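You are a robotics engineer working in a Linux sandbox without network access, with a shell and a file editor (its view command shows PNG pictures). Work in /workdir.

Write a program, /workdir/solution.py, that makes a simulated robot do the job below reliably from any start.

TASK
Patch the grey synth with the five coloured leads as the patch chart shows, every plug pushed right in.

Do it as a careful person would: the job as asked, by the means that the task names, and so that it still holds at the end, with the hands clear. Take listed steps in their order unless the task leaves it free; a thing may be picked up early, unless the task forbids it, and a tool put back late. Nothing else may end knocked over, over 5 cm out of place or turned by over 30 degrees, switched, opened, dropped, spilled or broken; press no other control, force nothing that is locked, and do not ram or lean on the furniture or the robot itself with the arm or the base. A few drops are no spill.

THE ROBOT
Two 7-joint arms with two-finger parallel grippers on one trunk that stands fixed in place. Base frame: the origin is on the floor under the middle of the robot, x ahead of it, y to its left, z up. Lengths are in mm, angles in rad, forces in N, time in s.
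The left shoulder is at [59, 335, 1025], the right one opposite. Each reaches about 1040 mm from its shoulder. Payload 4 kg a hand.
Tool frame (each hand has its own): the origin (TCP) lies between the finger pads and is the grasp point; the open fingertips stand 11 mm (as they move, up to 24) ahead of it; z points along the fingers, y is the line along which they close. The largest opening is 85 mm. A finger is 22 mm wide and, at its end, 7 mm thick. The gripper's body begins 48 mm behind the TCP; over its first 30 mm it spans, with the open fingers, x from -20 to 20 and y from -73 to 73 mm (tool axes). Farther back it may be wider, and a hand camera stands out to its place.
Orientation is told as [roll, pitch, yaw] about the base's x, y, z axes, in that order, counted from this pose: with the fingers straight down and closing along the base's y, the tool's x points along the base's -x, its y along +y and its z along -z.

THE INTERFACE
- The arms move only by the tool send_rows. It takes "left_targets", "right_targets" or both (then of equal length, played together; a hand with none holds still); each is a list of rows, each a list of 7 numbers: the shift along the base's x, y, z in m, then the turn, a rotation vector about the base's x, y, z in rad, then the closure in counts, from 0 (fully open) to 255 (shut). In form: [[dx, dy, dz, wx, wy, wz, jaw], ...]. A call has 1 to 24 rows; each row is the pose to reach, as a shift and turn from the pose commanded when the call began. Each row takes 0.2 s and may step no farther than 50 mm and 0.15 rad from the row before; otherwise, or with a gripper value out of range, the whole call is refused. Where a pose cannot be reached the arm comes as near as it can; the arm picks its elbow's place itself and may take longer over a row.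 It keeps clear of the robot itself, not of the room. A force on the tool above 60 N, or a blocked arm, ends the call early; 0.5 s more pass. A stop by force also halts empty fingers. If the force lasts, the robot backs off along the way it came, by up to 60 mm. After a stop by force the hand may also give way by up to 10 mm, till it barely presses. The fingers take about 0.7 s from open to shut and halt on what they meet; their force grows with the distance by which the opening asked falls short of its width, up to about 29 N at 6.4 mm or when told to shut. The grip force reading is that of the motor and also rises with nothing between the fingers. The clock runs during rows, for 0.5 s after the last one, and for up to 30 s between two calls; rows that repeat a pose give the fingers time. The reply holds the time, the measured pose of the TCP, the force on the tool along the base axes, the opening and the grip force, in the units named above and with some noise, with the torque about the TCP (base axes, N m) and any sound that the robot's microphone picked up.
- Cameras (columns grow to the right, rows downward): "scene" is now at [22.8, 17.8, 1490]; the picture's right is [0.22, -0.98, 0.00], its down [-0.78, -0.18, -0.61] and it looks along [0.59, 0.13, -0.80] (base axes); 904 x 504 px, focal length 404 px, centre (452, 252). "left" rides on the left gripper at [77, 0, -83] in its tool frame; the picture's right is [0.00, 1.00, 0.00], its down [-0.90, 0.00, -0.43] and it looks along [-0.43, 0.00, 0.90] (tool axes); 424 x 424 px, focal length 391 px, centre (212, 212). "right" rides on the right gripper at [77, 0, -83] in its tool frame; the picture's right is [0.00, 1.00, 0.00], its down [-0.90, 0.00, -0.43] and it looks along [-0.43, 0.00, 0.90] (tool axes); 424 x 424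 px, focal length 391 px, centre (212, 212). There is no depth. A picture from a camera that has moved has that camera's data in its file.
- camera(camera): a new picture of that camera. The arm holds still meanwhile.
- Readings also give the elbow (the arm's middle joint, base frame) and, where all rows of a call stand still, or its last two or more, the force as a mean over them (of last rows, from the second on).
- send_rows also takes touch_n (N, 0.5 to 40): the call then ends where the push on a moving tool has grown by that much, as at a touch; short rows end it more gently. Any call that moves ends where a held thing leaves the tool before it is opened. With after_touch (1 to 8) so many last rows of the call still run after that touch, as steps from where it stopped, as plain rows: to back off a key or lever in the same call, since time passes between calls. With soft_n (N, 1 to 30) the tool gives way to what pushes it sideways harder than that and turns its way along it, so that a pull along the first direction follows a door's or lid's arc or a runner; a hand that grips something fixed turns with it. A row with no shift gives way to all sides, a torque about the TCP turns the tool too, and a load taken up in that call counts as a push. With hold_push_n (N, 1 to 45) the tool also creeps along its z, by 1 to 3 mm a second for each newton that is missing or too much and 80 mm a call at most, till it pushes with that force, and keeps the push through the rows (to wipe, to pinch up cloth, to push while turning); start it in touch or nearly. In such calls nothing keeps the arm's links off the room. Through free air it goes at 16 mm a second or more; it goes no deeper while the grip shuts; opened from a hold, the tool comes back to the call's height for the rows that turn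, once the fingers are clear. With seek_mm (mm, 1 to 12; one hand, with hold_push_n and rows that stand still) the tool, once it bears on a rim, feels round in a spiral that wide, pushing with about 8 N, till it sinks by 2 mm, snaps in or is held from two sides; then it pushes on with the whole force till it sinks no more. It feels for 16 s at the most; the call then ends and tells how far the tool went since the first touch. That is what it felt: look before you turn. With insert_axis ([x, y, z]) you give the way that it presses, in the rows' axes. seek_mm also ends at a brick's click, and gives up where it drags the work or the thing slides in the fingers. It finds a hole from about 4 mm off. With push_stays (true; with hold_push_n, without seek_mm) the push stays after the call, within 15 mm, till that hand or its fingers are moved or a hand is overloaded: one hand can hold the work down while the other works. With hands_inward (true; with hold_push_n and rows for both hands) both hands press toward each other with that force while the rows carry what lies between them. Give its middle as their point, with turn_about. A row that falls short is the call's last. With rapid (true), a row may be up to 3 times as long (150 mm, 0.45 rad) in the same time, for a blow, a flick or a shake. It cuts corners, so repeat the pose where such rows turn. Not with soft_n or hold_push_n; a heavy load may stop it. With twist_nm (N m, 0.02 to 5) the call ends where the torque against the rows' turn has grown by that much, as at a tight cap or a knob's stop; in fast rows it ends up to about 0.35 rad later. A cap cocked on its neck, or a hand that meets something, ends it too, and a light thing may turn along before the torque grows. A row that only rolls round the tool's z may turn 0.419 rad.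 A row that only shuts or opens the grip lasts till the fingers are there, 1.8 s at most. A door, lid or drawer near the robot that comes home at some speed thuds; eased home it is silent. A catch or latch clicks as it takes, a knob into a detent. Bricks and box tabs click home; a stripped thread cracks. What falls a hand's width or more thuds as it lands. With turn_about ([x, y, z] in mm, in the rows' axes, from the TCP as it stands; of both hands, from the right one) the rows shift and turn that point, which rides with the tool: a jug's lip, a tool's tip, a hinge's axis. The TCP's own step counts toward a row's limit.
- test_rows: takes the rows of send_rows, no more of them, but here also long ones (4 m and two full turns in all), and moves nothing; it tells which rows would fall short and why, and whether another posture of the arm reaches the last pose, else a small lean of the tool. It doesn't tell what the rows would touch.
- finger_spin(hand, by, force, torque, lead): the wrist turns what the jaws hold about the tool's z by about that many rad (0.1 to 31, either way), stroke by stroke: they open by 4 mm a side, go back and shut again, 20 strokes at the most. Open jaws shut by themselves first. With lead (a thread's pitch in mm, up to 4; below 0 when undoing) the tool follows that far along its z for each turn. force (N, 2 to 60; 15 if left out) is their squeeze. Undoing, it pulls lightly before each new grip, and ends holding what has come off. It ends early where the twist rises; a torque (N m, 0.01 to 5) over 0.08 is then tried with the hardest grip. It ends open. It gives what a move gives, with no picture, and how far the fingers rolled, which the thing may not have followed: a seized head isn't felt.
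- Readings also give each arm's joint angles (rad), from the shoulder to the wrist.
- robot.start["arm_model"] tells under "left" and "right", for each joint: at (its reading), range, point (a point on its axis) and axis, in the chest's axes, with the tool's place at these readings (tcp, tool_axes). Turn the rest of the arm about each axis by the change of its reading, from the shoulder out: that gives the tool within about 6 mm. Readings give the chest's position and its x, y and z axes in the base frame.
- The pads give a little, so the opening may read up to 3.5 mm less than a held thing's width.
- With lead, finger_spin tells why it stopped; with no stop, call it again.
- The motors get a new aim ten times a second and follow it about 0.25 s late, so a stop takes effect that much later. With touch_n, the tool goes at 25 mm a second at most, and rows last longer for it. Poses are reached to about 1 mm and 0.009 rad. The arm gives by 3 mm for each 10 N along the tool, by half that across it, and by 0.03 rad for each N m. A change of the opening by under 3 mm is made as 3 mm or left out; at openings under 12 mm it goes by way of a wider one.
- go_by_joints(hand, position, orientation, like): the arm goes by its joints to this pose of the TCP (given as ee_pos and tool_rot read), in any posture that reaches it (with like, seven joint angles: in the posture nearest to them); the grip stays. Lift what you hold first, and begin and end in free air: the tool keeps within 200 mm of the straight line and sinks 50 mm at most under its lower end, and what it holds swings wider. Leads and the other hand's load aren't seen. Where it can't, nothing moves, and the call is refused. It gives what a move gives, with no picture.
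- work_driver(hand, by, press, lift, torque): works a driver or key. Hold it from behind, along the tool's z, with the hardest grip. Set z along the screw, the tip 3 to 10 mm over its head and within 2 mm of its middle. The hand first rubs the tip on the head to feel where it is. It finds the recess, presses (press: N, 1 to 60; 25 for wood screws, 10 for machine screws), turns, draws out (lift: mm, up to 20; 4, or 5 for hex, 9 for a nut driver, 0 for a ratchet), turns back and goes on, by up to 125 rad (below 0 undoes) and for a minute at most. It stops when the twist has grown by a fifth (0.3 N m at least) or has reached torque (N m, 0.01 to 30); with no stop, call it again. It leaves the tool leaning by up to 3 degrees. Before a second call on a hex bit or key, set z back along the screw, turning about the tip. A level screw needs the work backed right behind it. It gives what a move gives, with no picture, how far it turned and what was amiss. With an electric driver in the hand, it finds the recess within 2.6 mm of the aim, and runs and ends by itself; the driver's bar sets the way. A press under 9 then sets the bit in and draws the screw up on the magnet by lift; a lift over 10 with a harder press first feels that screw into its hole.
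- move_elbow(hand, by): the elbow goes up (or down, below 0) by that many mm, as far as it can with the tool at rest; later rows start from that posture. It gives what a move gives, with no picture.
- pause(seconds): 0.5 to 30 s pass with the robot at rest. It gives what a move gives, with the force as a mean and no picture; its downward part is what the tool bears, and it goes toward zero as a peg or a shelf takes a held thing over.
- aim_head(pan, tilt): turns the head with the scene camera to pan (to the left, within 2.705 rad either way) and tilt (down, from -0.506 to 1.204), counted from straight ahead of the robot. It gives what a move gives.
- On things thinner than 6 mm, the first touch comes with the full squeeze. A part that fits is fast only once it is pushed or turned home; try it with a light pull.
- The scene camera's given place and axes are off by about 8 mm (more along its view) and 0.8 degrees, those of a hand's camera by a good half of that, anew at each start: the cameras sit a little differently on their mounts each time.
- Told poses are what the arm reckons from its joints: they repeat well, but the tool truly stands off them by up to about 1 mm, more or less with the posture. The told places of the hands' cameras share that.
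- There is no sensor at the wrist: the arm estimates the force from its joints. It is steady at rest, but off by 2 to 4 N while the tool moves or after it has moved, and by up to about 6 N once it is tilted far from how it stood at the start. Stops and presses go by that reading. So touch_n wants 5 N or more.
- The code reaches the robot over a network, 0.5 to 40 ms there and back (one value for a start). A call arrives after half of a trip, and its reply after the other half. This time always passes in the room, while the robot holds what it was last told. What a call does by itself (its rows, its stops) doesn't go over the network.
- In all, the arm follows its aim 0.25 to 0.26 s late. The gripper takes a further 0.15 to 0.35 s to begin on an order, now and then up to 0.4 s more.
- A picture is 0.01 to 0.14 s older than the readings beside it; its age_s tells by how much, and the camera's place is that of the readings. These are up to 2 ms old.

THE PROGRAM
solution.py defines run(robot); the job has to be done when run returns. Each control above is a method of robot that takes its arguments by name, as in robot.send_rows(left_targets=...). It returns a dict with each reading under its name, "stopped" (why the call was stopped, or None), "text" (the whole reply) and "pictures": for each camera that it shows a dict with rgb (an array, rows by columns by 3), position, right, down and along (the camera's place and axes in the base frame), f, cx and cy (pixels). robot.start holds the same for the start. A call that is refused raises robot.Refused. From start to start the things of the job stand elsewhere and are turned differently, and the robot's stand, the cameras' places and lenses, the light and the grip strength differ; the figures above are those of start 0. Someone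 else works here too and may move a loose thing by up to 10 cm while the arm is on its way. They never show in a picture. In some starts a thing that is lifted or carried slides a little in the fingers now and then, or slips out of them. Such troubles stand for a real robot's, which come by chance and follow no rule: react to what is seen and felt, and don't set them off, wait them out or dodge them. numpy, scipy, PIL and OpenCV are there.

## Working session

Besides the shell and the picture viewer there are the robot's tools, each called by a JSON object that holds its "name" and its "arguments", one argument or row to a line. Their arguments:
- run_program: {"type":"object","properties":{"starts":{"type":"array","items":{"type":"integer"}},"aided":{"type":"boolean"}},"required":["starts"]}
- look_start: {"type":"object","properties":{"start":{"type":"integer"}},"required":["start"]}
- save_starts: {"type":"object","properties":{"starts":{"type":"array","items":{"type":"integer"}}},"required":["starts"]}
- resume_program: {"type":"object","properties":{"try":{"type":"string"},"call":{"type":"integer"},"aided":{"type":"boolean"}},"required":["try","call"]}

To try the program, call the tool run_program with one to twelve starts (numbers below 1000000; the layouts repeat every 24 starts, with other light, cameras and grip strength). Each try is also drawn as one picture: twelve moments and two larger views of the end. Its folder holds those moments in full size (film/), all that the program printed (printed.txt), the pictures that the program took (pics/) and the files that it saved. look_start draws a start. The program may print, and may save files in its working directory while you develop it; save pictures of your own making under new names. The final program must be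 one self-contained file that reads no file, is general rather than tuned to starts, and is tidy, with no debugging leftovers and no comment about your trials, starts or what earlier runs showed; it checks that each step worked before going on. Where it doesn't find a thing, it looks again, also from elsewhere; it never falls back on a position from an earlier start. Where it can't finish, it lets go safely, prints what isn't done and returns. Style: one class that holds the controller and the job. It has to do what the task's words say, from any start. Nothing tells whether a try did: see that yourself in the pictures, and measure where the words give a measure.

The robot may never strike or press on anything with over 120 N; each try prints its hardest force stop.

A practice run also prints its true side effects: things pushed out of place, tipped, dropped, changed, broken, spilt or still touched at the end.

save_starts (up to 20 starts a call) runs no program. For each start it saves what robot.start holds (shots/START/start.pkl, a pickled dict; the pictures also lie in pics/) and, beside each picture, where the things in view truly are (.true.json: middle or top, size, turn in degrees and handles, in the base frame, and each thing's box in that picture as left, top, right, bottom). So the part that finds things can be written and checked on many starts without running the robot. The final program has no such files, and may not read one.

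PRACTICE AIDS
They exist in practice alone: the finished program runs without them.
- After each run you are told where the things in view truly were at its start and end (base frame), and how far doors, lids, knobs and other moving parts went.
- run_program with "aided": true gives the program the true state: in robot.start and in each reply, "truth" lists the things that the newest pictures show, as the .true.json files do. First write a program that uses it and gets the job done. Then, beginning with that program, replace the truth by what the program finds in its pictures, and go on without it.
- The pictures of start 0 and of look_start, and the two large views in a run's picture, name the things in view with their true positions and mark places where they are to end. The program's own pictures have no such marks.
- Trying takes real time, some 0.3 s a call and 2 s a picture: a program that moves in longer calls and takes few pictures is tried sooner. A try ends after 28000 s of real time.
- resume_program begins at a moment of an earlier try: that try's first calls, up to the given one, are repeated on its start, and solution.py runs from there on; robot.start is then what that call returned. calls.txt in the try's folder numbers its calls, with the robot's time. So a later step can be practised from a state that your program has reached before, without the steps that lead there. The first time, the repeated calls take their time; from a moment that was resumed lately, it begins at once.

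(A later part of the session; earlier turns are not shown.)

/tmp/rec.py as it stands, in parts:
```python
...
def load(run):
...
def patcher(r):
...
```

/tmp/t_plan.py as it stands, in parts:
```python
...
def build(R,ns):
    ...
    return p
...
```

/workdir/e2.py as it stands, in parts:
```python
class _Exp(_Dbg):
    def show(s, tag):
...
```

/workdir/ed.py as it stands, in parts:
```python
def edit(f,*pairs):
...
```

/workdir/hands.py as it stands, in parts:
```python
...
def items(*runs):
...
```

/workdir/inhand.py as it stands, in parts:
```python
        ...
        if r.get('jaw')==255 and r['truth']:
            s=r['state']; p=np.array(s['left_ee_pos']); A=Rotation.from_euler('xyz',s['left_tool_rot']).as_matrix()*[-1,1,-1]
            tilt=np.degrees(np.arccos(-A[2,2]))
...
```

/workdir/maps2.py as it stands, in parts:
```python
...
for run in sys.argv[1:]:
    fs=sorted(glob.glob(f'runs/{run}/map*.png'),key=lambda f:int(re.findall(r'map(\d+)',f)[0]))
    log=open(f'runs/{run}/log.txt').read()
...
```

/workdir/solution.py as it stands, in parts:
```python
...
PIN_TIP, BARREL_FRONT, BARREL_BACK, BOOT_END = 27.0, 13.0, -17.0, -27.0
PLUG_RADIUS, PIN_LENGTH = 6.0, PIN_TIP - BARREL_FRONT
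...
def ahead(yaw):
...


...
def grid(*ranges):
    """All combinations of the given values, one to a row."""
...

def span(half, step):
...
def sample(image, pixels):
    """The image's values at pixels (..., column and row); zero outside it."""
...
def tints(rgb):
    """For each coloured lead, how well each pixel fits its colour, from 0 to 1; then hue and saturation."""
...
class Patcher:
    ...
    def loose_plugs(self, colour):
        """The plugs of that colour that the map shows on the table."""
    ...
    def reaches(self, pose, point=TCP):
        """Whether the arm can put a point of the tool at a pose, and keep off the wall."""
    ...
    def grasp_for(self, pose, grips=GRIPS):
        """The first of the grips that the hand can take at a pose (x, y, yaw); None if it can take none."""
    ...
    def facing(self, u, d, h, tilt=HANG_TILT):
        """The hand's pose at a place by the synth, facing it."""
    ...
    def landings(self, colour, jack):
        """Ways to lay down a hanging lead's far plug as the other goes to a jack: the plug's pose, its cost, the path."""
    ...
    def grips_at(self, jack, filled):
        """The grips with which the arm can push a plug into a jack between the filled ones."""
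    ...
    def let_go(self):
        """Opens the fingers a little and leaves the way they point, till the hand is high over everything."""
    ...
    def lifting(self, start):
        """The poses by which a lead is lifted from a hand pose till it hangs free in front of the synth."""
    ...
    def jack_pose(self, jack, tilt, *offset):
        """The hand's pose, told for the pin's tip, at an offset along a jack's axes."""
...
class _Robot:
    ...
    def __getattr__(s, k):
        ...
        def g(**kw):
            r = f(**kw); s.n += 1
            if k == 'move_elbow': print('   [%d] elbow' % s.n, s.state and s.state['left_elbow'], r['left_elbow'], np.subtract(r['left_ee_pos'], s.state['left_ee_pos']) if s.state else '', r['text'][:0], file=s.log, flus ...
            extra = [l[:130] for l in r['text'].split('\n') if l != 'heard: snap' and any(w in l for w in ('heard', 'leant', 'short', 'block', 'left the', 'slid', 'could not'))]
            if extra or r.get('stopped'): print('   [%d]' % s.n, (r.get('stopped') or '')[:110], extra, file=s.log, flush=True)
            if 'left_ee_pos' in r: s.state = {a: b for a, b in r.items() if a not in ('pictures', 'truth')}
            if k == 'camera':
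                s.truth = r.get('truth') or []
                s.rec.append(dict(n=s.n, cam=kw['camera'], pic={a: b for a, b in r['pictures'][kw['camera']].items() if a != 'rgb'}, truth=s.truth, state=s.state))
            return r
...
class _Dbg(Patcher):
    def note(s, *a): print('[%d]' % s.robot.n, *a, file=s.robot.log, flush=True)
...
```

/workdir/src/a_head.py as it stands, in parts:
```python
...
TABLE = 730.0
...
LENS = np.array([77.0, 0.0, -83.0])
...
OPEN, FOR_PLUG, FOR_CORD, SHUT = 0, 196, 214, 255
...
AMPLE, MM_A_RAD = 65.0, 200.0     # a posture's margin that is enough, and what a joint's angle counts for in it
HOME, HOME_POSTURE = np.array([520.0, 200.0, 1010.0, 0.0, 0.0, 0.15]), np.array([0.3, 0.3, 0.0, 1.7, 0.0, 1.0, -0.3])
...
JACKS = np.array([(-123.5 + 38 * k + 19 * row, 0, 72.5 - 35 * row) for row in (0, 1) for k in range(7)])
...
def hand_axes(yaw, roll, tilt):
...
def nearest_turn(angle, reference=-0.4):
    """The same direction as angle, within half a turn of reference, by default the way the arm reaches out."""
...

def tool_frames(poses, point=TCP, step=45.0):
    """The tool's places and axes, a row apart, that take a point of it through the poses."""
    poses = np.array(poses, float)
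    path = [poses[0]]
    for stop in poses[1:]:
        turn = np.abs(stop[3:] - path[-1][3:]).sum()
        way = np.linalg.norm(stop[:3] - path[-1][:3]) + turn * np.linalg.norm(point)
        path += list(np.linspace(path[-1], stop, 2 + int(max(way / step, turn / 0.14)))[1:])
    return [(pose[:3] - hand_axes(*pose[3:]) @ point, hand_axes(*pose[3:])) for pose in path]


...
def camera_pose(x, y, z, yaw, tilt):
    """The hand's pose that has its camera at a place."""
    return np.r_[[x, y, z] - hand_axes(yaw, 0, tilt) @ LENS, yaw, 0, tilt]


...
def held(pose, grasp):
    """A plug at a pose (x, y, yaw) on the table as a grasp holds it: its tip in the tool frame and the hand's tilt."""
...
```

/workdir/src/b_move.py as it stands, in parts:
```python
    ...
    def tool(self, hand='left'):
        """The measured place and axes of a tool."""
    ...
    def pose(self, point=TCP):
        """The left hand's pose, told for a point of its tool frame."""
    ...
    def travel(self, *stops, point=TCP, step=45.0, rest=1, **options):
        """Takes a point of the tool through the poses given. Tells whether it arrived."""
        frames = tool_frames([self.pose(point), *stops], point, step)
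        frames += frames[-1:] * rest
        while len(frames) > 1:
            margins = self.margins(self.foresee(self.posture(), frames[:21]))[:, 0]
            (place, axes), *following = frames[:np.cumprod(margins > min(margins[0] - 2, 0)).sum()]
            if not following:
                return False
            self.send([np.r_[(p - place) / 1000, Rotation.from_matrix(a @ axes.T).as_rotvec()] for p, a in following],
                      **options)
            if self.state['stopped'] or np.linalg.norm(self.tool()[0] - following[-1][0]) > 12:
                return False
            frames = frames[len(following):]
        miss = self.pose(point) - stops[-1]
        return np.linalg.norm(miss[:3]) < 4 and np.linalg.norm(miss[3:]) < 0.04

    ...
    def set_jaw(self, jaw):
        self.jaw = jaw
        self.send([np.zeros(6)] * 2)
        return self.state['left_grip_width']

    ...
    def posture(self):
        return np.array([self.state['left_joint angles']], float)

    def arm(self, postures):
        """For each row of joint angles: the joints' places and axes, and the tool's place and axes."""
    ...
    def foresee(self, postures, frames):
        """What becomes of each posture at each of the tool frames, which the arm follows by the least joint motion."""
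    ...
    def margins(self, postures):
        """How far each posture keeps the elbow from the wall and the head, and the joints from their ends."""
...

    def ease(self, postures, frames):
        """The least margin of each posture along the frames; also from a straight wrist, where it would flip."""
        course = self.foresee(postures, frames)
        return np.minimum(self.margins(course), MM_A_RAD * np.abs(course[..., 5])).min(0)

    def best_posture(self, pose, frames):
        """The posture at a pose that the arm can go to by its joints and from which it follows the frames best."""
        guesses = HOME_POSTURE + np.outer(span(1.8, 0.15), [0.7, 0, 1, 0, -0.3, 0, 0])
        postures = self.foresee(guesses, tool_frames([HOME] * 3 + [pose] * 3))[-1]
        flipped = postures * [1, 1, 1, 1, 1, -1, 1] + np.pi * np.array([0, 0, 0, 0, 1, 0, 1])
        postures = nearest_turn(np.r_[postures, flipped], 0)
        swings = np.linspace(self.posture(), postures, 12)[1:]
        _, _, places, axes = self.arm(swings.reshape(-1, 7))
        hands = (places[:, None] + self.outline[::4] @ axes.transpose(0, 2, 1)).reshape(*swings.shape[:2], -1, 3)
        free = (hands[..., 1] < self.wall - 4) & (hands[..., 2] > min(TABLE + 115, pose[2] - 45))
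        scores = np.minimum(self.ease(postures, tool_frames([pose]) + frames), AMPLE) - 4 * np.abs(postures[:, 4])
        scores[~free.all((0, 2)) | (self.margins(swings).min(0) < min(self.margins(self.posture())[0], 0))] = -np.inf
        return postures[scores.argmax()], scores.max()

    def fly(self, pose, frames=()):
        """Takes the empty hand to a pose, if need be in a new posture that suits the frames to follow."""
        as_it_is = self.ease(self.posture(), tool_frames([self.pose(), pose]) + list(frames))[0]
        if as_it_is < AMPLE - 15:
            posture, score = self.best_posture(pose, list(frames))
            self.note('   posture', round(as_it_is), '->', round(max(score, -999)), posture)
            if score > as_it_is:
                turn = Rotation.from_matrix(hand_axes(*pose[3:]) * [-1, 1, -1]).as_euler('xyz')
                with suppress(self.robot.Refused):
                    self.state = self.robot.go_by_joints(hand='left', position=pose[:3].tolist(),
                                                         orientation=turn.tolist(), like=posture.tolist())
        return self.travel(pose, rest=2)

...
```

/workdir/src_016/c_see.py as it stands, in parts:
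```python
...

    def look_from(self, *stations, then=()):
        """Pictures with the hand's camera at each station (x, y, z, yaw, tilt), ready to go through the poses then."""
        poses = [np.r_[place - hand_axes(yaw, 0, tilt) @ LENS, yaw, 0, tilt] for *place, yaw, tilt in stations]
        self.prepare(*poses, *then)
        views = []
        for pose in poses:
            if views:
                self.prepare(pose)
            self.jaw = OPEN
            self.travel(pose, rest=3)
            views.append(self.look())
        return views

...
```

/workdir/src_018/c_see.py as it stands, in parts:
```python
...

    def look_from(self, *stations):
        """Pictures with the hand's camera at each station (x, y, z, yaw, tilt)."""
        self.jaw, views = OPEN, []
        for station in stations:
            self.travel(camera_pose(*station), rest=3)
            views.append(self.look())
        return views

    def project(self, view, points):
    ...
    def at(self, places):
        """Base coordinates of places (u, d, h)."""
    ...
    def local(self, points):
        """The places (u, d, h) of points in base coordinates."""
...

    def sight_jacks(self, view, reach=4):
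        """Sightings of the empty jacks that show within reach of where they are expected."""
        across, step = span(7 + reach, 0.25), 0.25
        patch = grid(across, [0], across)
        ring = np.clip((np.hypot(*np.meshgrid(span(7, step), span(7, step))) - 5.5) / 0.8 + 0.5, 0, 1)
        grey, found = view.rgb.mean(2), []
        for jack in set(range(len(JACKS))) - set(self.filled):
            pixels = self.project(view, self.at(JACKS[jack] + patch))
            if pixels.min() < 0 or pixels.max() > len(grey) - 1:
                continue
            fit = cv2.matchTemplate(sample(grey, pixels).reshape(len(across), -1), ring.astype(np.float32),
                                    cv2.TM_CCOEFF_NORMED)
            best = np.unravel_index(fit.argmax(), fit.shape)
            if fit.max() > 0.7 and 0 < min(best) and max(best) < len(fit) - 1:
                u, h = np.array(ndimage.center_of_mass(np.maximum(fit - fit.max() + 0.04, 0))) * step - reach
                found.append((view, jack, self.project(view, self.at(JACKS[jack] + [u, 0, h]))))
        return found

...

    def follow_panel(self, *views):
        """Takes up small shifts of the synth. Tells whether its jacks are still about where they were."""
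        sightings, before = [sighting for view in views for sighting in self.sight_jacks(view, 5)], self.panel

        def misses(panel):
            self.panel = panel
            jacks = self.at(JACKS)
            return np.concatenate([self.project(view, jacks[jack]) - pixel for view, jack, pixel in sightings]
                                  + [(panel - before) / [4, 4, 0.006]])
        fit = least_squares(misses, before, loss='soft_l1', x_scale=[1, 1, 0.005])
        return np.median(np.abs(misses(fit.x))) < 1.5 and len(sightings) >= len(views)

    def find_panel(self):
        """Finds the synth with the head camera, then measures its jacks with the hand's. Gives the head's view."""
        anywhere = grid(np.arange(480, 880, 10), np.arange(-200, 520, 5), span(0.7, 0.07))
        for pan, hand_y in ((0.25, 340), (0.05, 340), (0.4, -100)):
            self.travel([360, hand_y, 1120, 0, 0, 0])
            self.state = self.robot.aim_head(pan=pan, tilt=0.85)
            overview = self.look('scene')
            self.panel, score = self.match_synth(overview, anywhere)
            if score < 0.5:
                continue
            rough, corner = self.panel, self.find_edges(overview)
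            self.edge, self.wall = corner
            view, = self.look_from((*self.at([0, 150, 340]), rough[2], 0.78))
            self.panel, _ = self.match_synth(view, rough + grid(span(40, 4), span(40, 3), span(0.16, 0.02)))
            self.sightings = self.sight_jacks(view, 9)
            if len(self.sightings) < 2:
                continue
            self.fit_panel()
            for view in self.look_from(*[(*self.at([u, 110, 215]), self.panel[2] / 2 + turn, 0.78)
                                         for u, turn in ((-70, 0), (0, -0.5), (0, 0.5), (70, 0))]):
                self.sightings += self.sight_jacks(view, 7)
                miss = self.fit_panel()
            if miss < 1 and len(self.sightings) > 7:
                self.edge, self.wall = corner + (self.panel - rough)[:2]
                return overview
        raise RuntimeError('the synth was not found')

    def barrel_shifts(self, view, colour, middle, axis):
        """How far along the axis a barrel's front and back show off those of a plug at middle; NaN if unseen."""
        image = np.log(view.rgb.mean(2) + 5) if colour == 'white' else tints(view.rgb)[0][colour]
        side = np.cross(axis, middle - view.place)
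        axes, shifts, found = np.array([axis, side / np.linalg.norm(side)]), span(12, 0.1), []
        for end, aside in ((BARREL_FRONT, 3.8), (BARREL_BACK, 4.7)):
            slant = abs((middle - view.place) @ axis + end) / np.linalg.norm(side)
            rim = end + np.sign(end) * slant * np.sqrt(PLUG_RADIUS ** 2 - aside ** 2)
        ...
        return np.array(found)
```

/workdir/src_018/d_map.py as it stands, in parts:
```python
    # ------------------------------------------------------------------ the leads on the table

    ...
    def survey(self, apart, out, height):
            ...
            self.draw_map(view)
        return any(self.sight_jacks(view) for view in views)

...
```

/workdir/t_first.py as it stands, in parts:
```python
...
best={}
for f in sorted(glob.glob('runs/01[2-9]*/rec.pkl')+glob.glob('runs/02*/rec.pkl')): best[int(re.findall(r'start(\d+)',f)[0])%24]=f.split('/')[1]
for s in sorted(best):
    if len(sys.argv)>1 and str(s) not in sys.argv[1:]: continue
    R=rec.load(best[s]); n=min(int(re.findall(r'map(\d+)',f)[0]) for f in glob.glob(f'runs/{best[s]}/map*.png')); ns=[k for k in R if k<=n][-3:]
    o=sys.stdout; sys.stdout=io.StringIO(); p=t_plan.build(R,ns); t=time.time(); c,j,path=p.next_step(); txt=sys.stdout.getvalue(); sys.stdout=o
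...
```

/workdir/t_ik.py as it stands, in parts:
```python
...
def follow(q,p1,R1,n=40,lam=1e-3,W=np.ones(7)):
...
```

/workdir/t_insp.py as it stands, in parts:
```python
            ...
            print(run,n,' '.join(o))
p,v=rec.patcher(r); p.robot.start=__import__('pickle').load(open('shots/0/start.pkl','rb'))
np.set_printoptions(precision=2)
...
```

```bash
cd /workdir && PYTHONPATH=/workdir python3 - <<'E'
from ed import edit
edit('a_head.py',
('''def tool_frames(''','''def shifted(pose, point):
    """A hand's pose, told for another point of its tool frame."""
    return np.r_[pose[:3] + hand_axes(*pose[3:]) @ point, pose[3:]]


def tool_frames('''),
('''    return np.r_[[x, y, z] - hand_axes(yaw, 0, tilt) @ LENS, yaw, 0, tilt]''','''    return shifted(np.array([x, y, z, yaw, 0, tilt]), -LENS)'''))
edit('b_move.py',
('''    def best_posture(self, pose, frames):
        """The posture at a pose that the arm can go to by its joints and from which it follows the frames best."""''','''    def best_posture(self, pose, *then):
        """Of the postures at a pose that the arm can swing to, the best for the poses to follow, and its ease."""'''),
("tool_frames([pose]) + frames), AMPLE)","tool_frames([pose, *then])), AMPLE)"),
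('''    def fly(self, pose, frames=()):
        """Takes the empty hand to a pose, if need be in a new posture that suits the frames to follow."""
        as_it_is = self.ease(self.posture(), tool_frames([self.pose(), pose]) + list(frames))[0]
        if as_it_is < AMPLE - 15:
            posture, score = self.best_posture(pose, list(frames))''','''    def fly(self, pose, *then):
        """Takes the empty hand to a pose, if need be in a new posture that suits the poses to follow."""
        as_it_is = self.ease(self.posture(), tool_frames([self.pose(), pose, *then]))[0]
        if as_it_is < AMPLE - 15:
            posture, score = self.best_posture(pose, *then)'''))
edit('c_see.py',
('''    def look_from(self, *stations):
        """Pictures with the hand's camera at each station (x, y, z, yaw, tilt)."""
        self.jaw, views = OPEN, []
        for station in stations:
            self.travel(camera_pose(*station), rest=3)''','''    def look_from(self, *stations, then=()):
        """Pictures with the hand's camera at each station (x, y, z, yaw, tilt), ready for the poses to follow."""
        self.jaw, views = OPEN, []
        for station in stations:
            self.fly(camera_pose(*station), *then)'''),
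("self.travel([360, hand_y, 1120, 0, 0, 0])","self.fly(np.array([360, hand_y, 1120, 0, 0, 0]))"))
edit('b_move.py',("return self.travel(pose, rest=2)","return self.travel(pose, rest=3)"))
E
cat > mock.py <<'E'
import pickle,glob,re,sys,time,io,numpy as np,rec,t_plan,solution
from solution import *
START=pickle.load(open('shots/0/start.pkl','rb'))
class Mock:
    class Refused(Exception): pass
    def __init__(s,p): s.p=p; s.start=START; s.n=0; s.log=io.StringIO(); s.gbj=0; s.worst=999
    def set(s,q):
        p=s.p; j,_,tcp,tool=p.arm(q); st=dict(p.state)
        st.update({'left_joint angles':q[0].tolist(),'left_ee_pos':tcp[0],'left_tool_rot':Rotation.from_matrix(tool[0]*[-1,1,-1]).as_euler('xyz'),'left_elbow':j[0,3].round().tolist(),'stopped':None,'text':'','left_grip_width':12}); s.n+=1; return st
    def send_rows(s,left_targets,**k):
        p=s.p; a,A=p.tool(); c=p.foresee(p.posture(),[(a+1000*np.array(r[:3]),Rotation.from_rotvec(r[3:6]).as_matrix()@A) for r in left_targets]); s.worst=min(s.worst,p.margins(c).min()); return s.set(c[-1])
    def go_by_joints(s,hand,position,orientation,like):
        s.gbj+=1; return s.set(s.p.foresee(np.array([like]),[(np.array(position),Rotation.from_euler('xyz',orientation).as_matrix()*[-1,1,-1])]*4)[-1])
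def layouts(only=()):
    best={}
    for f in sorted(glob.glob('runs/01[2-9]*/rec.pkl')+glob.glob('runs/0[2-9]*/rec.pkl')):
        if glob.glob(f.replace('rec.pkl','map*.png')) and 'resum' not in f: best.setdefault(int(re.findall(r'start(\d+)',f)[0])%24,[]).append(f.split('/')[1])
    for s in sorted(best):
        if only and str(s) not in only: continue
        for run in best[s][::-1]:
            R=rec.load(run); n=min(int(re.findall(r'map(\d+)',f)[0]) for f in glob.glob(f'runs/{run}/map*.png')); ns=[k for k in R if k<=n][-3:]
            if len(ns)==3 and not R[ns[-1]]['filled']: break
        o=sys.stdout; sys.stdout=io.StringIO(); p=t_plan.build(R,ns); sys.stdout=o
        del p.look_from; p.robot=Mock(p); p.look=lambda *a:None
        p.state=p.robot.go_by_joints('left',HOME[:3],Rotation.from_matrix(hand_axes(*HOME[3:])*[-1,1,-1]).as_euler('xyz'),HOME_POSTURE)
        yield s,p
E
cat > t_post.py <<'E'
from mock import *
for s,p in layouts(sys.argv[1:]):
    t=time.time(); bad=[]; res=[]
    def go(name,pose,*then):
        ok=p.fly(pose,*then); e=p.ease(p.posture(),tool_frames([pose,*then]))[0] if then else 99
        ok2=p.travel(*then) if then and ok else True
        if then: res.append(round(e))
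        if not ok or not ok2 or e<15: bad.append((name,ok,ok2,round(e)))
    go('park',np.array([360,340,1120,0,0,0.]))
    go('v0',camera_pose(*p.at([0,150,340]),p.panel[2],.78))
    for u,turn in ((-70,0),(0,-.5),(0,.5),(70,0)): go('v',camera_pose(*p.at([u,110,215]),p.panel[2]/2+turn,.78))
    go('chart',camera_pose(p.panel[0]-110,p.panel[1],TABLE+430,0,1.05))
    def survey():
        pl=p.at([(-190,90,370),(0,120,370),(190,90,370)]); pl[:,1]=np.clip(pl[:,1],-150,p.wall-110)
        for x in pl[::1 if p.pose()[1]>p.panel[1] else -1]: go('sv',camera_pose(*x,0,.52))
    def move(name,pose,jack,landing):
        grasp=p.grasp_for(pose,p.grips_at(jack,p.filled))
        if grasp is None: bad.append((name,'nograsp')); return
        tip=held(pose,grasp).tip; start=shifted(grasp,tip); way=p.lifting(start); way=way+landing if landing else way[:1]
        way=[start,*way,p.facing(JACKS[jack,0],50,105,float(os.environ.get('FT',.61))),p.jack_pose(jack,grasp[5],-14,0,105-JACKS[jack,2]),p.jack_pose(jack,grasp[5],14,0,0)]
        st=(*pose[:2],TABLE+230,nearest_turn(pose[2]),.35)
        if not p.reaches(camera_pose(*st)): st=(max(pose[0],450),np.clip(pose[1],-130,p.wall-70),TABLE+230,0,.2)
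        go(name,camera_pose(*st),*[shifted(w,-tip) for w in way]); p.jaw=0; p.let_go()
    import os
    for c in ('white','green','blue','red','yellow'):
        plugs=p.loose_plugs(c); a,b=p.patch[c][::-1]
        L=sorted([l for l in p.landings(c,a) if (p.local([*l[0][:2],0])[0]>JACKS[a,0])==(JACKS[b,0]>JACKS[a,0])],key=lambda l:l[1])
        if not plugs or not L: bad.append((c,'none')); p.filled.update({a:c,b:c}); continue
        survey(); move(c+'1',plugs[0].pose,a,L[0][2]); p.filled[a]=c
        survey(); move(c+'2',L[0][0],b,None); p.filled[b]=c
    for u in (-110,0,125): go('insp',camera_pose(*p.at([u,110,215]),p.panel[2],.78))
    print(s,p.panel.round(1),round(p.wall),'gbj',p.robot.gbj,'worst',round(p.robot.worst),res,bad,round(time.time()-t))
E
sh mk.sh; nproc; timeout 550 python3 t_post.py
```

```text
2
0 [676.7  72.9   0. ] 485 gbj 17 worst 11 [67, 91, 73, 41, 74, 7, 53, 25] [('green1', 'nograsp'), ('red1', True, True, 7), ('yellow1', 'nograsp')] 2
1 [678.4 101.4  -0.2] 491 gbj 21 worst 13 [62, 77, 21, 13, 1, 68, 6, 49, 10] [('green2', True, True, 13), ('blue1', True, True, 1), ('red1', True, True, 6), ('yellow1', 'nograsp'), ('yellow2', True, True, 10)] 2
2 [693.6  60.5   0.3] 492 gbj 11 worst 8 [64, 90, 81, 75, 55, 61, 31, 55, 65] [('yellow1', 'nograsp')] 2
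3 [621.9 103.9  -0.2] 486 gbj 23 worst 5 [67, 68, 34, 13, 19, 49, 24, 21, 28] [('green2', True, True, 13), ('yellow1', 'nograsp')] 2
4 [674.4 129.1  -0.1] 477 gbj 23 worst 9 [55, 72, 31, 18, 4, 67, 12, 50, 8] [('blue1', True, True, 4), ('red1', True, True, 12), ('yellow1', 'nograsp'), ('yellow2', True, True, 8)] 2
5 [720.1 144.6  -0.2] 495 gbj 23 worst 0 [41, 68, 13, 17, 0, 48, 32, 24, 14] [('green1', True, True, 13), ('blue1', True, True, 0), ('yellow1', 'nograsp'), ('yellow2', True, True, 14)] 2
6 [618.6 127.7  -0.1] 542 gbj 17 worst 10 [65, 64, 6, 61, 26, 17, 20] [('green1', 'nograsp'), ('green2', True, True, 6), ('blue1', 'nograsp'), ('yellow1', 'nograsp')] 2
7 [659.3 131.1  -0. ] 477 gbj 23 worst 5 [56, 70, 33, 14, 5, 69, 12, 41, 10] [('green2', True, True, 14), ('blue1', True, True, 5), ('red1', True, True, 12), ('yellow1', 'nograsp'), ('yellow2', True, True, 10)] 2
8 [700.1 152.8  -0.2] 541 gbj 22 worst 9 [33, 66, 13, 24, 8, 35, 41, 24, 34] [('green1', True, True, 13), ('blue1', True, True, 8), ('yellow1', 'nograsp')] 2
9 [682.8  92.2  -0.2] 486 gbj 23 worst 19 [58, 76, 46, 17, 3, 66, 2, 46, 9] [('blue1', True, True, 3), ('red1', True, True, 2), ('yellow1', 'nograsp'), ('yellow2', True, True, 9)] 2
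10 [662.9 178.9   0.3] 597 gbj 13 worst 2 [62, 108, 86, 84, 38, 68, 15, 64, 48] [('red1', True, True, 15), ('yellow1', 'nograsp')] 2
11 [625.5 185.   -0.2] 583 gbj 21 worst 14 [56, 69, 23, 24, 13, 21, 40, 11, 15] [('blue1', True, True, 13), ('red2', True, True, 11), ('yellow1', 'nograsp')] 2
12 [662.2 245.4  -0.1] 589 gbj 24 worst 9 [65, 66, 40, 37, 9, 34, 37, 30, 30] [('blue1', True, True, 9), ('yellow1', 'nograsp')] 2
13 [709.9 129.6  -0.2] 482 gbj 24 worst 9 [35, 71, 14, 13, 1, 51, 27, 26, 15] [('green1', True, True, 14), ('green2', True, True, 13), ('blue1', True, True, 1), ('yellow1', 'nograsp')] 2
14 [663.9 115.6   0. ] 482 gbj 17 worst 5 [63, 65, 45, 35, 5, 76, 19, 59, 13] [('blue1', True, True, 5), ('yellow1', 'nograsp'), ('yellow2', True, True, 13)] 2
16 [611.6 143.3   0. ] 493 gbj 20 worst 11 [61, 81, 38, 3, 3, 65, 12, 20, 16] [('green2', True, True, 3), ('blue1', True, True, 3), ('red1', True, True, 12), ('yellow1', 'nograsp'), ('insp', False, True, 99)] 2
19 [600.7 103.5  -0. ] 492 gbj 19 worst 2 [75, 94, 30, 9, -2, 66, 9, 11, 10] [('green2', True, True, 9), ('blue1', True, False, -2), ('red1', True, True, 9), ('red2', True, True, 11), ('yellow1', 'nograsp'), ('yellow2', True, True, 10)] 2
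21 [701.4 205.6  -0.4] 534 gbj 21 worst 12 [33, 53, 14, 52, 30, 27, 63, 12, 60] [('green1', True, True, 14), ('red2', True, True, 12), ('yellow1', 'nograsp')] 2
22 [708.1  77.6  -0. ] 494 gbj 18 worst 41 [77, 60, 34, 69, 43, 72, 22, 50, 36] [('yellow1', 'nograsp')] 2
```

```bash
cd /workdir && python3 - <<'E'
s=open('t_post.py').read()
s=s.replace("        ok2=p.travel","""        if then and e<20:
            F=tool_frames([pose,*then]); c=p.foresee(p.posture(),F)[:,0]; m=p.margins(c); w=200*np.abs(c[:,5]); k=np.minimum(m,w).argmin(); el=p.arm(c[k:k+1])[0][0,3]
            name+=' %s@%d/%d z%d t%.1f'%('J6' if w[k]<m[k] else 'wall' if abs(p.wall-75-el[1]-m[k])<1 else 'head' if abs(np.hypot(*el[:2])-170-m[k])<1 else 'lim',k,len(F),F[k][0][2],np.arccos(-F[k][1][2,2]))
        ok2=p.travel""").replace("bad.append((name,ok,ok2,round(e)))","bad.append(f'{name} {int(ok)}{int(ok2)} {e:.0f}')").replace("bad.append((name,'nograsp'))","pass").replace("res,bad,round(time.time()-t)","'|'.join(map(str,bad))")
open('t_post.py','w').write(s)
E
python3 t_post.py 1 4 5 8 16 19 21; FT=0.26 python3 t_post.py 1 4 5 8 16 19 21
```

```text
1 [678.4 101.4  -0.2] 491 gbj 21 worst 13 green2 head@21/25 z846 t0.5 11 13|blue1 J6@28/38 z842 t0.6 11 1|red1 J6@24/33 z842 t0.6 11 6|yellow2 J6@20/25 z842 t0.6 11 10
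4 [674.4 129.1  -0.1] 477 gbj 23 worst 9 blue1 J6@29/39 z842 t0.6 11 4|red1 J6@24/35 z873 t0.6 11 12|yellow2 J6@17/25 z842 t0.5 11 8
5 [720.1 144.6  -0.2] 495 gbj 23 worst 0 green1 wall@0/35 z855 t0.3 11 13|blue1 J6@30/39 z846 t0.6 11 0|yellow2 J6@20/25 z842 t0.6 11 14
8 [700.1 152.8  -0.2] 541 gbj 22 worst 9 green1 J6@29/36 z873 t0.6 11 13|blue1 J6@29/38 z842 t0.6 11 8
16 [611.6 143.3   0. ] 493 gbj 20 worst 11 green2 J6@17/25 z842 t0.5 11 3|blue1 J6@30/38 z842 t0.5 11 3|red1 head@24/34 z842 t0.6 11 12|insp 01 99
19 [600.7 103.5  -0. ] 492 gbj 19 worst 2 green2 J6@18/25 z842 t0.6 11 9|blue1 wall@37/40 z844 t0.6 10 -2|red1 wall@5/33 z845 t0.3 11 9|red2 J6@21/25 z846 t0.5 11 11|yellow2 J6@15/25 z843 t0.5 11 10
21 [701.4 205.6  -0.4] 534 gbj 21 worst 12 green1 J6@26/33 z873 t0.6 11 14|red2 wall@18/23 z842 t0.6 11 12
1 [678.4 101.4  -0.2] 491 gbj 13 worst 50 
4 [674.4 129.1  -0.1] 477 gbj 17 worst 34 
5 [720.1 144.6  -0.2] 495 gbj 14 worst 41 
8 [700.1 152.8  -0.2] 541 gbj 13 worst 61 
16 [611.6 143.3   0. ] 493 gbj 13 worst 11 insp 01 99
19 [600.7 103.5  -0. ] 492 gbj 12 worst 2 red1 wall@27/30 z844 t0.6 11 11
21 [701.4 205.6  -0.4] 534 gbj 13 worst 52 
```

```bash
cd /workdir && FT=0.42 python3 t_post.py 1 3 4 5 6 8 11 16 19 21; FT=0.35 python3 t_post.py 1 3 4 5 6 8 11 16 19 21
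```

```text
1 [678.4 101.4  -0.2] 491 gbj 14 worst 43 
3 [621.9 103.9  -0.2] 486 gbj 17 worst 16 
4 [674.4 129.1  -0.1] 477 gbj 19 worst 25 
5 [720.1 144.6  -0.2] 495 gbj 16 worst 37 
6 [618.6 127.7  -0.1] 542 gbj 9 worst 7 
8 [700.1 152.8  -0.2] 541 gbj 14 worst 63 
11 [625.5 185.   -0.2] 583 gbj 18 worst 12 
16 [611.6 143.3   0. ] 493 gbj 15 worst 8 blue1 head@9/36 z1016 t0.4 11 9|red1 wall@15/32 z1101 t0.5 10 -7|insp 01 99
19 [600.7 103.5  -0. ] 492 gbj 14 worst 2 red1 wall@28/31 z844 t0.6 10 -5
21 [701.4 205.6  -0.4] 534 gbj 14 worst 51 
1 [678.4 101.4  -0.2] 491 gbj 13 worst 50 
3 [621.9 103.9  -0.2] 486 gbj 16 worst 17 
4 [674.4 129.1  -0.1] 477 gbj 18 worst 34 
5 [720.1 144.6  -0.2] 495 gbj 15 worst 38 
6 [618.6 127.7  -0.1] 542 gbj 10 worst 7 
8 [700.1 152.8  -0.2] 541 gbj 13 worst 63 
11 [625.5 185.   -0.2] 583 gbj 11 worst 14 
16 [611.6 143.3   0. ] 493 gbj 12 worst 9 blue1 head@9/36 z1016 t0.4 11 9|red1 wall@30/32 z814 t0.6 10 -3|insp 01 99
19 [600.7 103.5  -0. ] 492 gbj 12 worst 2 red1 wall@14/31 z1101 t0.5 11 10
21 [701.4 205.6  -0.4] 534 gbj 13 worst 51 
```

```bash
cd /workdir && PYTHONPATH=/workdir python3 - <<'E'
from ed import edit
edit('b_move.py',
('''            margins = self.margins(self.foresee(self.posture(), frames[:21]))[:, 0]
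            (place, axes), *following = frames[:np.cumprod(margins > min(margins[0] - 2, 0)).sum()]
''','''            if len(self.safe_part(frames[:21])) < len(frames[:21]):
                self.state = self.robot.move_elbow(hand='left', by=150)
            (place, axes), *following = self.safe_part(frames[:21])
'''),
('''    def ease(self''','''    def safe_part(self, frames):
        """The first tool frames, as far as the arm keeps its margins."""
        margins = self.margins(self.foresee(self.posture(), frames))[:, 0]
        return frames[:np.cumprod(margins > min(margins[0] - 2, 0)).sum()]

    def ease(self'''))
edit('c_see.py',
('''    def sight_jacks(self, view, reach=4):
        """Sightings of the empty jacks that show within reach of where they are expected."""''','''    def sight_jacks(self, view, reach=4):
        """Sightings of the empty jacks that show within reach of where they are expected."""'''),
('''        for jack in set(range(len(JACKS))) - set(self.filled):
''','''        for jack in set(range(len(JACKS))) - self.plugs_shown(view):
'''),
('''    def sight_jacks(''','''    def plugs_shown(self, view):
        """The filled jacks where a view shows the plug; white is too like the panel to be told."""
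        fits, barrel = tints(view.rgb)[0], grid([0], (6, 14, 22), [0])
        return {jack for jack, colour in self.filled.items() if colour in fits
                and sample(fits[colour], self.project(view, self.at(JACKS[jack] + barrel))).mean() > 0.6}

    def sight_jacks('''),
(('    def follow_panel(','    def find_panel('),'''    def follow_panel(self, *views):
        """Takes up small shifts of the synth. Tells whether its jacks and plugs are still about where they were."""
        sightings, before = [sighting for view in views for sighting in self.sight_jacks(view, 7)], self.panel

        def misses(panel):
            self.panel = panel
            jacks = self.at(JACKS)
            return np.concatenate([self.project(view, jacks[jack]) - pixel for view, jack, pixel in sightings]
                                  + [(panel - before) / [4, 4, 0.01]])
        fit = least_squares(misses, before, loss='soft_l1', x_scale=[1, 1, 0.005])
        miss = np.median(np.abs(misses(fit.x)))
        self.note('   follow', len(sightings), round(miss, 2), (self.panel - before) * [1, 1, 100])
        return miss < 1.5 and len(sightings) + sum(len(self.plugs_shown(view)) for view in views) > len(views)

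    def panel_station(self, u, yaw):
        """A station from which the hand's camera sees a part of the panel as squarely as the arm allows."""
        stations = [(*self.at([u, d, 215]), yaw, tilt) for d, tilt in ((110, 0.78), (90, 0.67), (70, 0.55))]
        return next((station for station in stations if self.reaches(camera_pose(*station))), stations[-1])

'''),
("[(*self.at([u, 110, 215]), self.panel[2] / 2 + turn, 0.78)","[self.panel_station(u, self.panel[2] / 2 + turn)"),
(('    def barrel_shifts(','    # ------------------------------------------------------------------ the leads on'),'''    def stands_out(self, view, jack):
        """How far the back of a plug's barrel shows out from where it is when right in; zero if it doesn't show."""
        colour, shifts, aside = self.filled[jack], span(12, 0.1), 4.7
        image = np.log(view.rgb.mean(2) + 5) if colour == 'white' else tints(view.rgb)[0][colour]
        back, outward = self.at(JACKS[jack] + [0, BARREL_FRONT - BARREL_BACK, 0]), -ahead(self.panel[2])
        side = np.cross(outward, back - view.place)
        rim = np.sqrt(PLUG_RADIUS ** 2 - aside ** 2) * abs((back - view.place) @ outward) / np.linalg.norm(side)
        edges = grid(rim + shifts, np.outer((-1, 1), aside + span(0.5, 0.5)).ravel())
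        profile = sample(image, self.project(view, back + edges @ [outward, side / np.linalg.norm(side)]))
        fall = -ndimage.gaussian_filter1d(profile.reshape(len(shifts), -1).mean(1), 5, order=1, mode='nearest')
        return shifts[fall.argmax()] if fall.max() > 0.004 else 0.0

'''))
edit('d_map.py',("return any(self.sight_jacks(view) for view in views)","return any(self.sight_jacks(view) or len(self.plugs_shown(view)) > 1 for view in views)"))
E
sh mk.sh; cat > t_insp2.py <<'E'
import sys,glob,rec,numpy as np,solution
from solution import *
# false rings at filled jacks, plugs shown, stands_out
false=0;tot=0
for run in sys.argv[1:]:
    R=rec.load(run)
    for n,r in R.items():
        if r['cam']!='left' or not r['filled'] or r['panel'] is None: continue
        p,v=rec.patcher(r); tilt=p.pose()[5]
        if tilt<0.45: continue
        f=[j for _,j,_ in p.sight_jacks(v,7) if j in p.filled]; tot+=1
        if f: print(run,n,'false ring',f,[p.filled[j] for j in f],round(tilt,2))
        if tilt>0.7 and n>=sorted(R)[-3]: print(run,n,sorted(p.plugs_shown(v)),{j:round(p.stands_out(v,j),1) for j in p.filled if np.abs(p.project(v,p.at(JACKS[j]))-212).max()<200})
print(tot)
E
python3 t_insp2.py 018_start0 018_start9 018_start22 2>&1 | cut -c1-170 | tail -40
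```

```text
Traceback (most recent call last):
  File "/workdir/t_insp2.py", line 13, in <module>
    if tilt>0.7 and n>=sorted(R)[-3]: print(run,n,sorted(p.plugs_shown(v)),{j:round(p.stands_out(v,j),1) for j in p.filled if np.abs(p.project(v,p.at(JACKS[j]))-212).max(
                                                         ^^^^^^^^^^^^^
AttributeError: 'Patcher' object has no attribute 'plugs_shown'Traceback (most recent call last):
  File "<stdin>", line 15, in <module>
  File "/workdir/ed.py", line 5, in edit
    i=s.index(a[0]); j=s.index(a[1],i) if a[1] else len(s); s=s[:i]+b+s[j:]
                       ~~~~~~~^^^^^^^^
ValueError: substring not found
```

```bash
cd /workdir && PYTHONPATH=/workdir python3 - <<'E'
from ed import edit
edit('c_see.py',
('''        for jack in set(range(len(JACKS))) - set(self.filled):
''','''        for jack in set(range(len(JACKS))) - self.plugs_shown(view):
'''),
('''    def sight_jacks(''','''    def plugs_shown(self, view):
        """The filled jacks where a view shows the plug; white is too like the panel to be told."""
        fits, barrel = tints(view.rgb)[0], grid([0], (6, 14, 22), [0])
        return {jack for jack, colour in self.filled.items() if colour in fits
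                and sample(fits[colour], self.project(view, self.at(JACKS[jack] + barrel))).mean() > 0.6}

    def sight_jacks('''),
(('    def follow_panel(','    def find_panel('),'''    def follow_panel(self, *views):
        """Takes up small shifts of the synth. Tells whether its jacks and plugs are still about where they were."""
        sightings, before = [sighting for view in views for sighting in self.sight_jacks(view, 7)], self.panel

        def misses(panel):
            self.panel = panel
            jacks = self.at(JACKS)
            return np.concatenate([self.project(view, jacks[jack]) - pixel for view, jack, pixel in sightings]
                                  + [(panel - before) / [4, 4, 0.01]])
        fit = least_squares(misses, before, loss='soft_l1', x_scale=[1, 1, 0.005])
        miss = np.median(np.abs(misses(fit.x)))
        self.note('   follow', len(sightings), round(miss, 2), (self.panel - before) * [1, 1, 100])
        return miss < 1.5 and len(sightings) + sum(len(self.plugs_shown(view)) for view in views) > len(views)

    def panel_station(self, u, yaw):
        """A station from which the hand's camera sees a part of the panel as squarely as the arm allows."""
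        stations = [(*self.at([u, d, 215]), yaw, tilt) for d, tilt in ((110, 0.78), (90, 0.67), (70, 0.55))]
        return next((station for station in stations if self.reaches(camera_pose(*station))), stations[-1])

'''),
("[(*self.at([u, 110, 215]), self.panel[2] / 2 + turn, 0.78)","[self.panel_station(u, self.panel[2] / 2 + turn)"),
(('    def barrel_shifts(',None),'''    def stands_out(self, view, jack):
        """How far the back of a plug's barrel shows out from where it is when right in; zero if it doesn't show."""
        colour, shifts, aside = self.filled[jack], span(12, 0.1), 4.7
        image = np.log(view.rgb.mean(2) + 5) if colour == 'white' else tints(view.rgb)[0][colour]
        back, outward = self.at(JACKS[jack] + [0, BARREL_FRONT - BARREL_BACK, 0]), -ahead(self.panel[2])
        side = np.cross(outward, back - view.place)
        rim = np.sqrt(PLUG_RADIUS ** 2 - aside ** 2) * abs((back - view.place) @ outward) / np.linalg.norm(side)
        edges = grid(rim + shifts, np.outer((-1, 1), aside + span(0.5, 0.5)).ravel())
        profile = sample(image, self.project(view, back + edges @ [outward, side / np.linalg.norm(side)]))
        fall = -ndimage.gaussian_filter1d(profile.reshape(len(shifts), -1).mean(1), 5, order=1, mode='nearest')
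        return shifts[fall.argmax()] if fall.max() > 0.004 else 0.0

'''))
edit('d_map.py',("return any(self.sight_jacks(view) for view in views)","return any(self.sight_jacks(view) or len(self.plugs_shown(view)) > 1 for view in views)"))
E
sh mk.sh; python3 t_insp2.py 018_start0 018_start9 018_start22 2>&1 | cut -c1-170 | tail -40
```

```text
018_start0 343 [0, 7, 9] {7: -0.2, 9: -0.4, 0: -0.7}
018_start0 345 [3, 4, 5, 7, 9, 10, 11] {11: -0.2, 3: -0.4, 10: -0.2, 5: -0.5, 4: -0.4, 9: -0.3}
018_start0 347 [5] {11: 0.2, 5: -0.5, 13: -2.6, 6: 4.6}
018_start9 402 [0, 7, 9] {7: -0.7, 9: -0.9, 0: -1.2}
018_start9 404 [3, 4, 5, 7, 9, 10, 11] {11: -0.7, 3: -1.1, 10: -1.0, 5: -1.1, 4: -1.1, 7: -0.3, 9: -0.9}
018_start9 406 [5] {11: -0.1, 5: -1.1, 13: -3.0, 6: 2.2}
018_start22 418 [0, 7, 9] {7: -0.7, 9: -0.8, 0: -0.9}
018_start22 420 [3, 4, 5, 7, 9, 10, 11] {11: -0.9, 3: -1.3, 10: -1.1, 5: -1.2, 4: -1.1, 7: -0.9, 9: -1.3}
018_start22 422 [5, 11] {11: -1.0, 5: -1.4, 13: -3.5, 6: 2.2}
134
```

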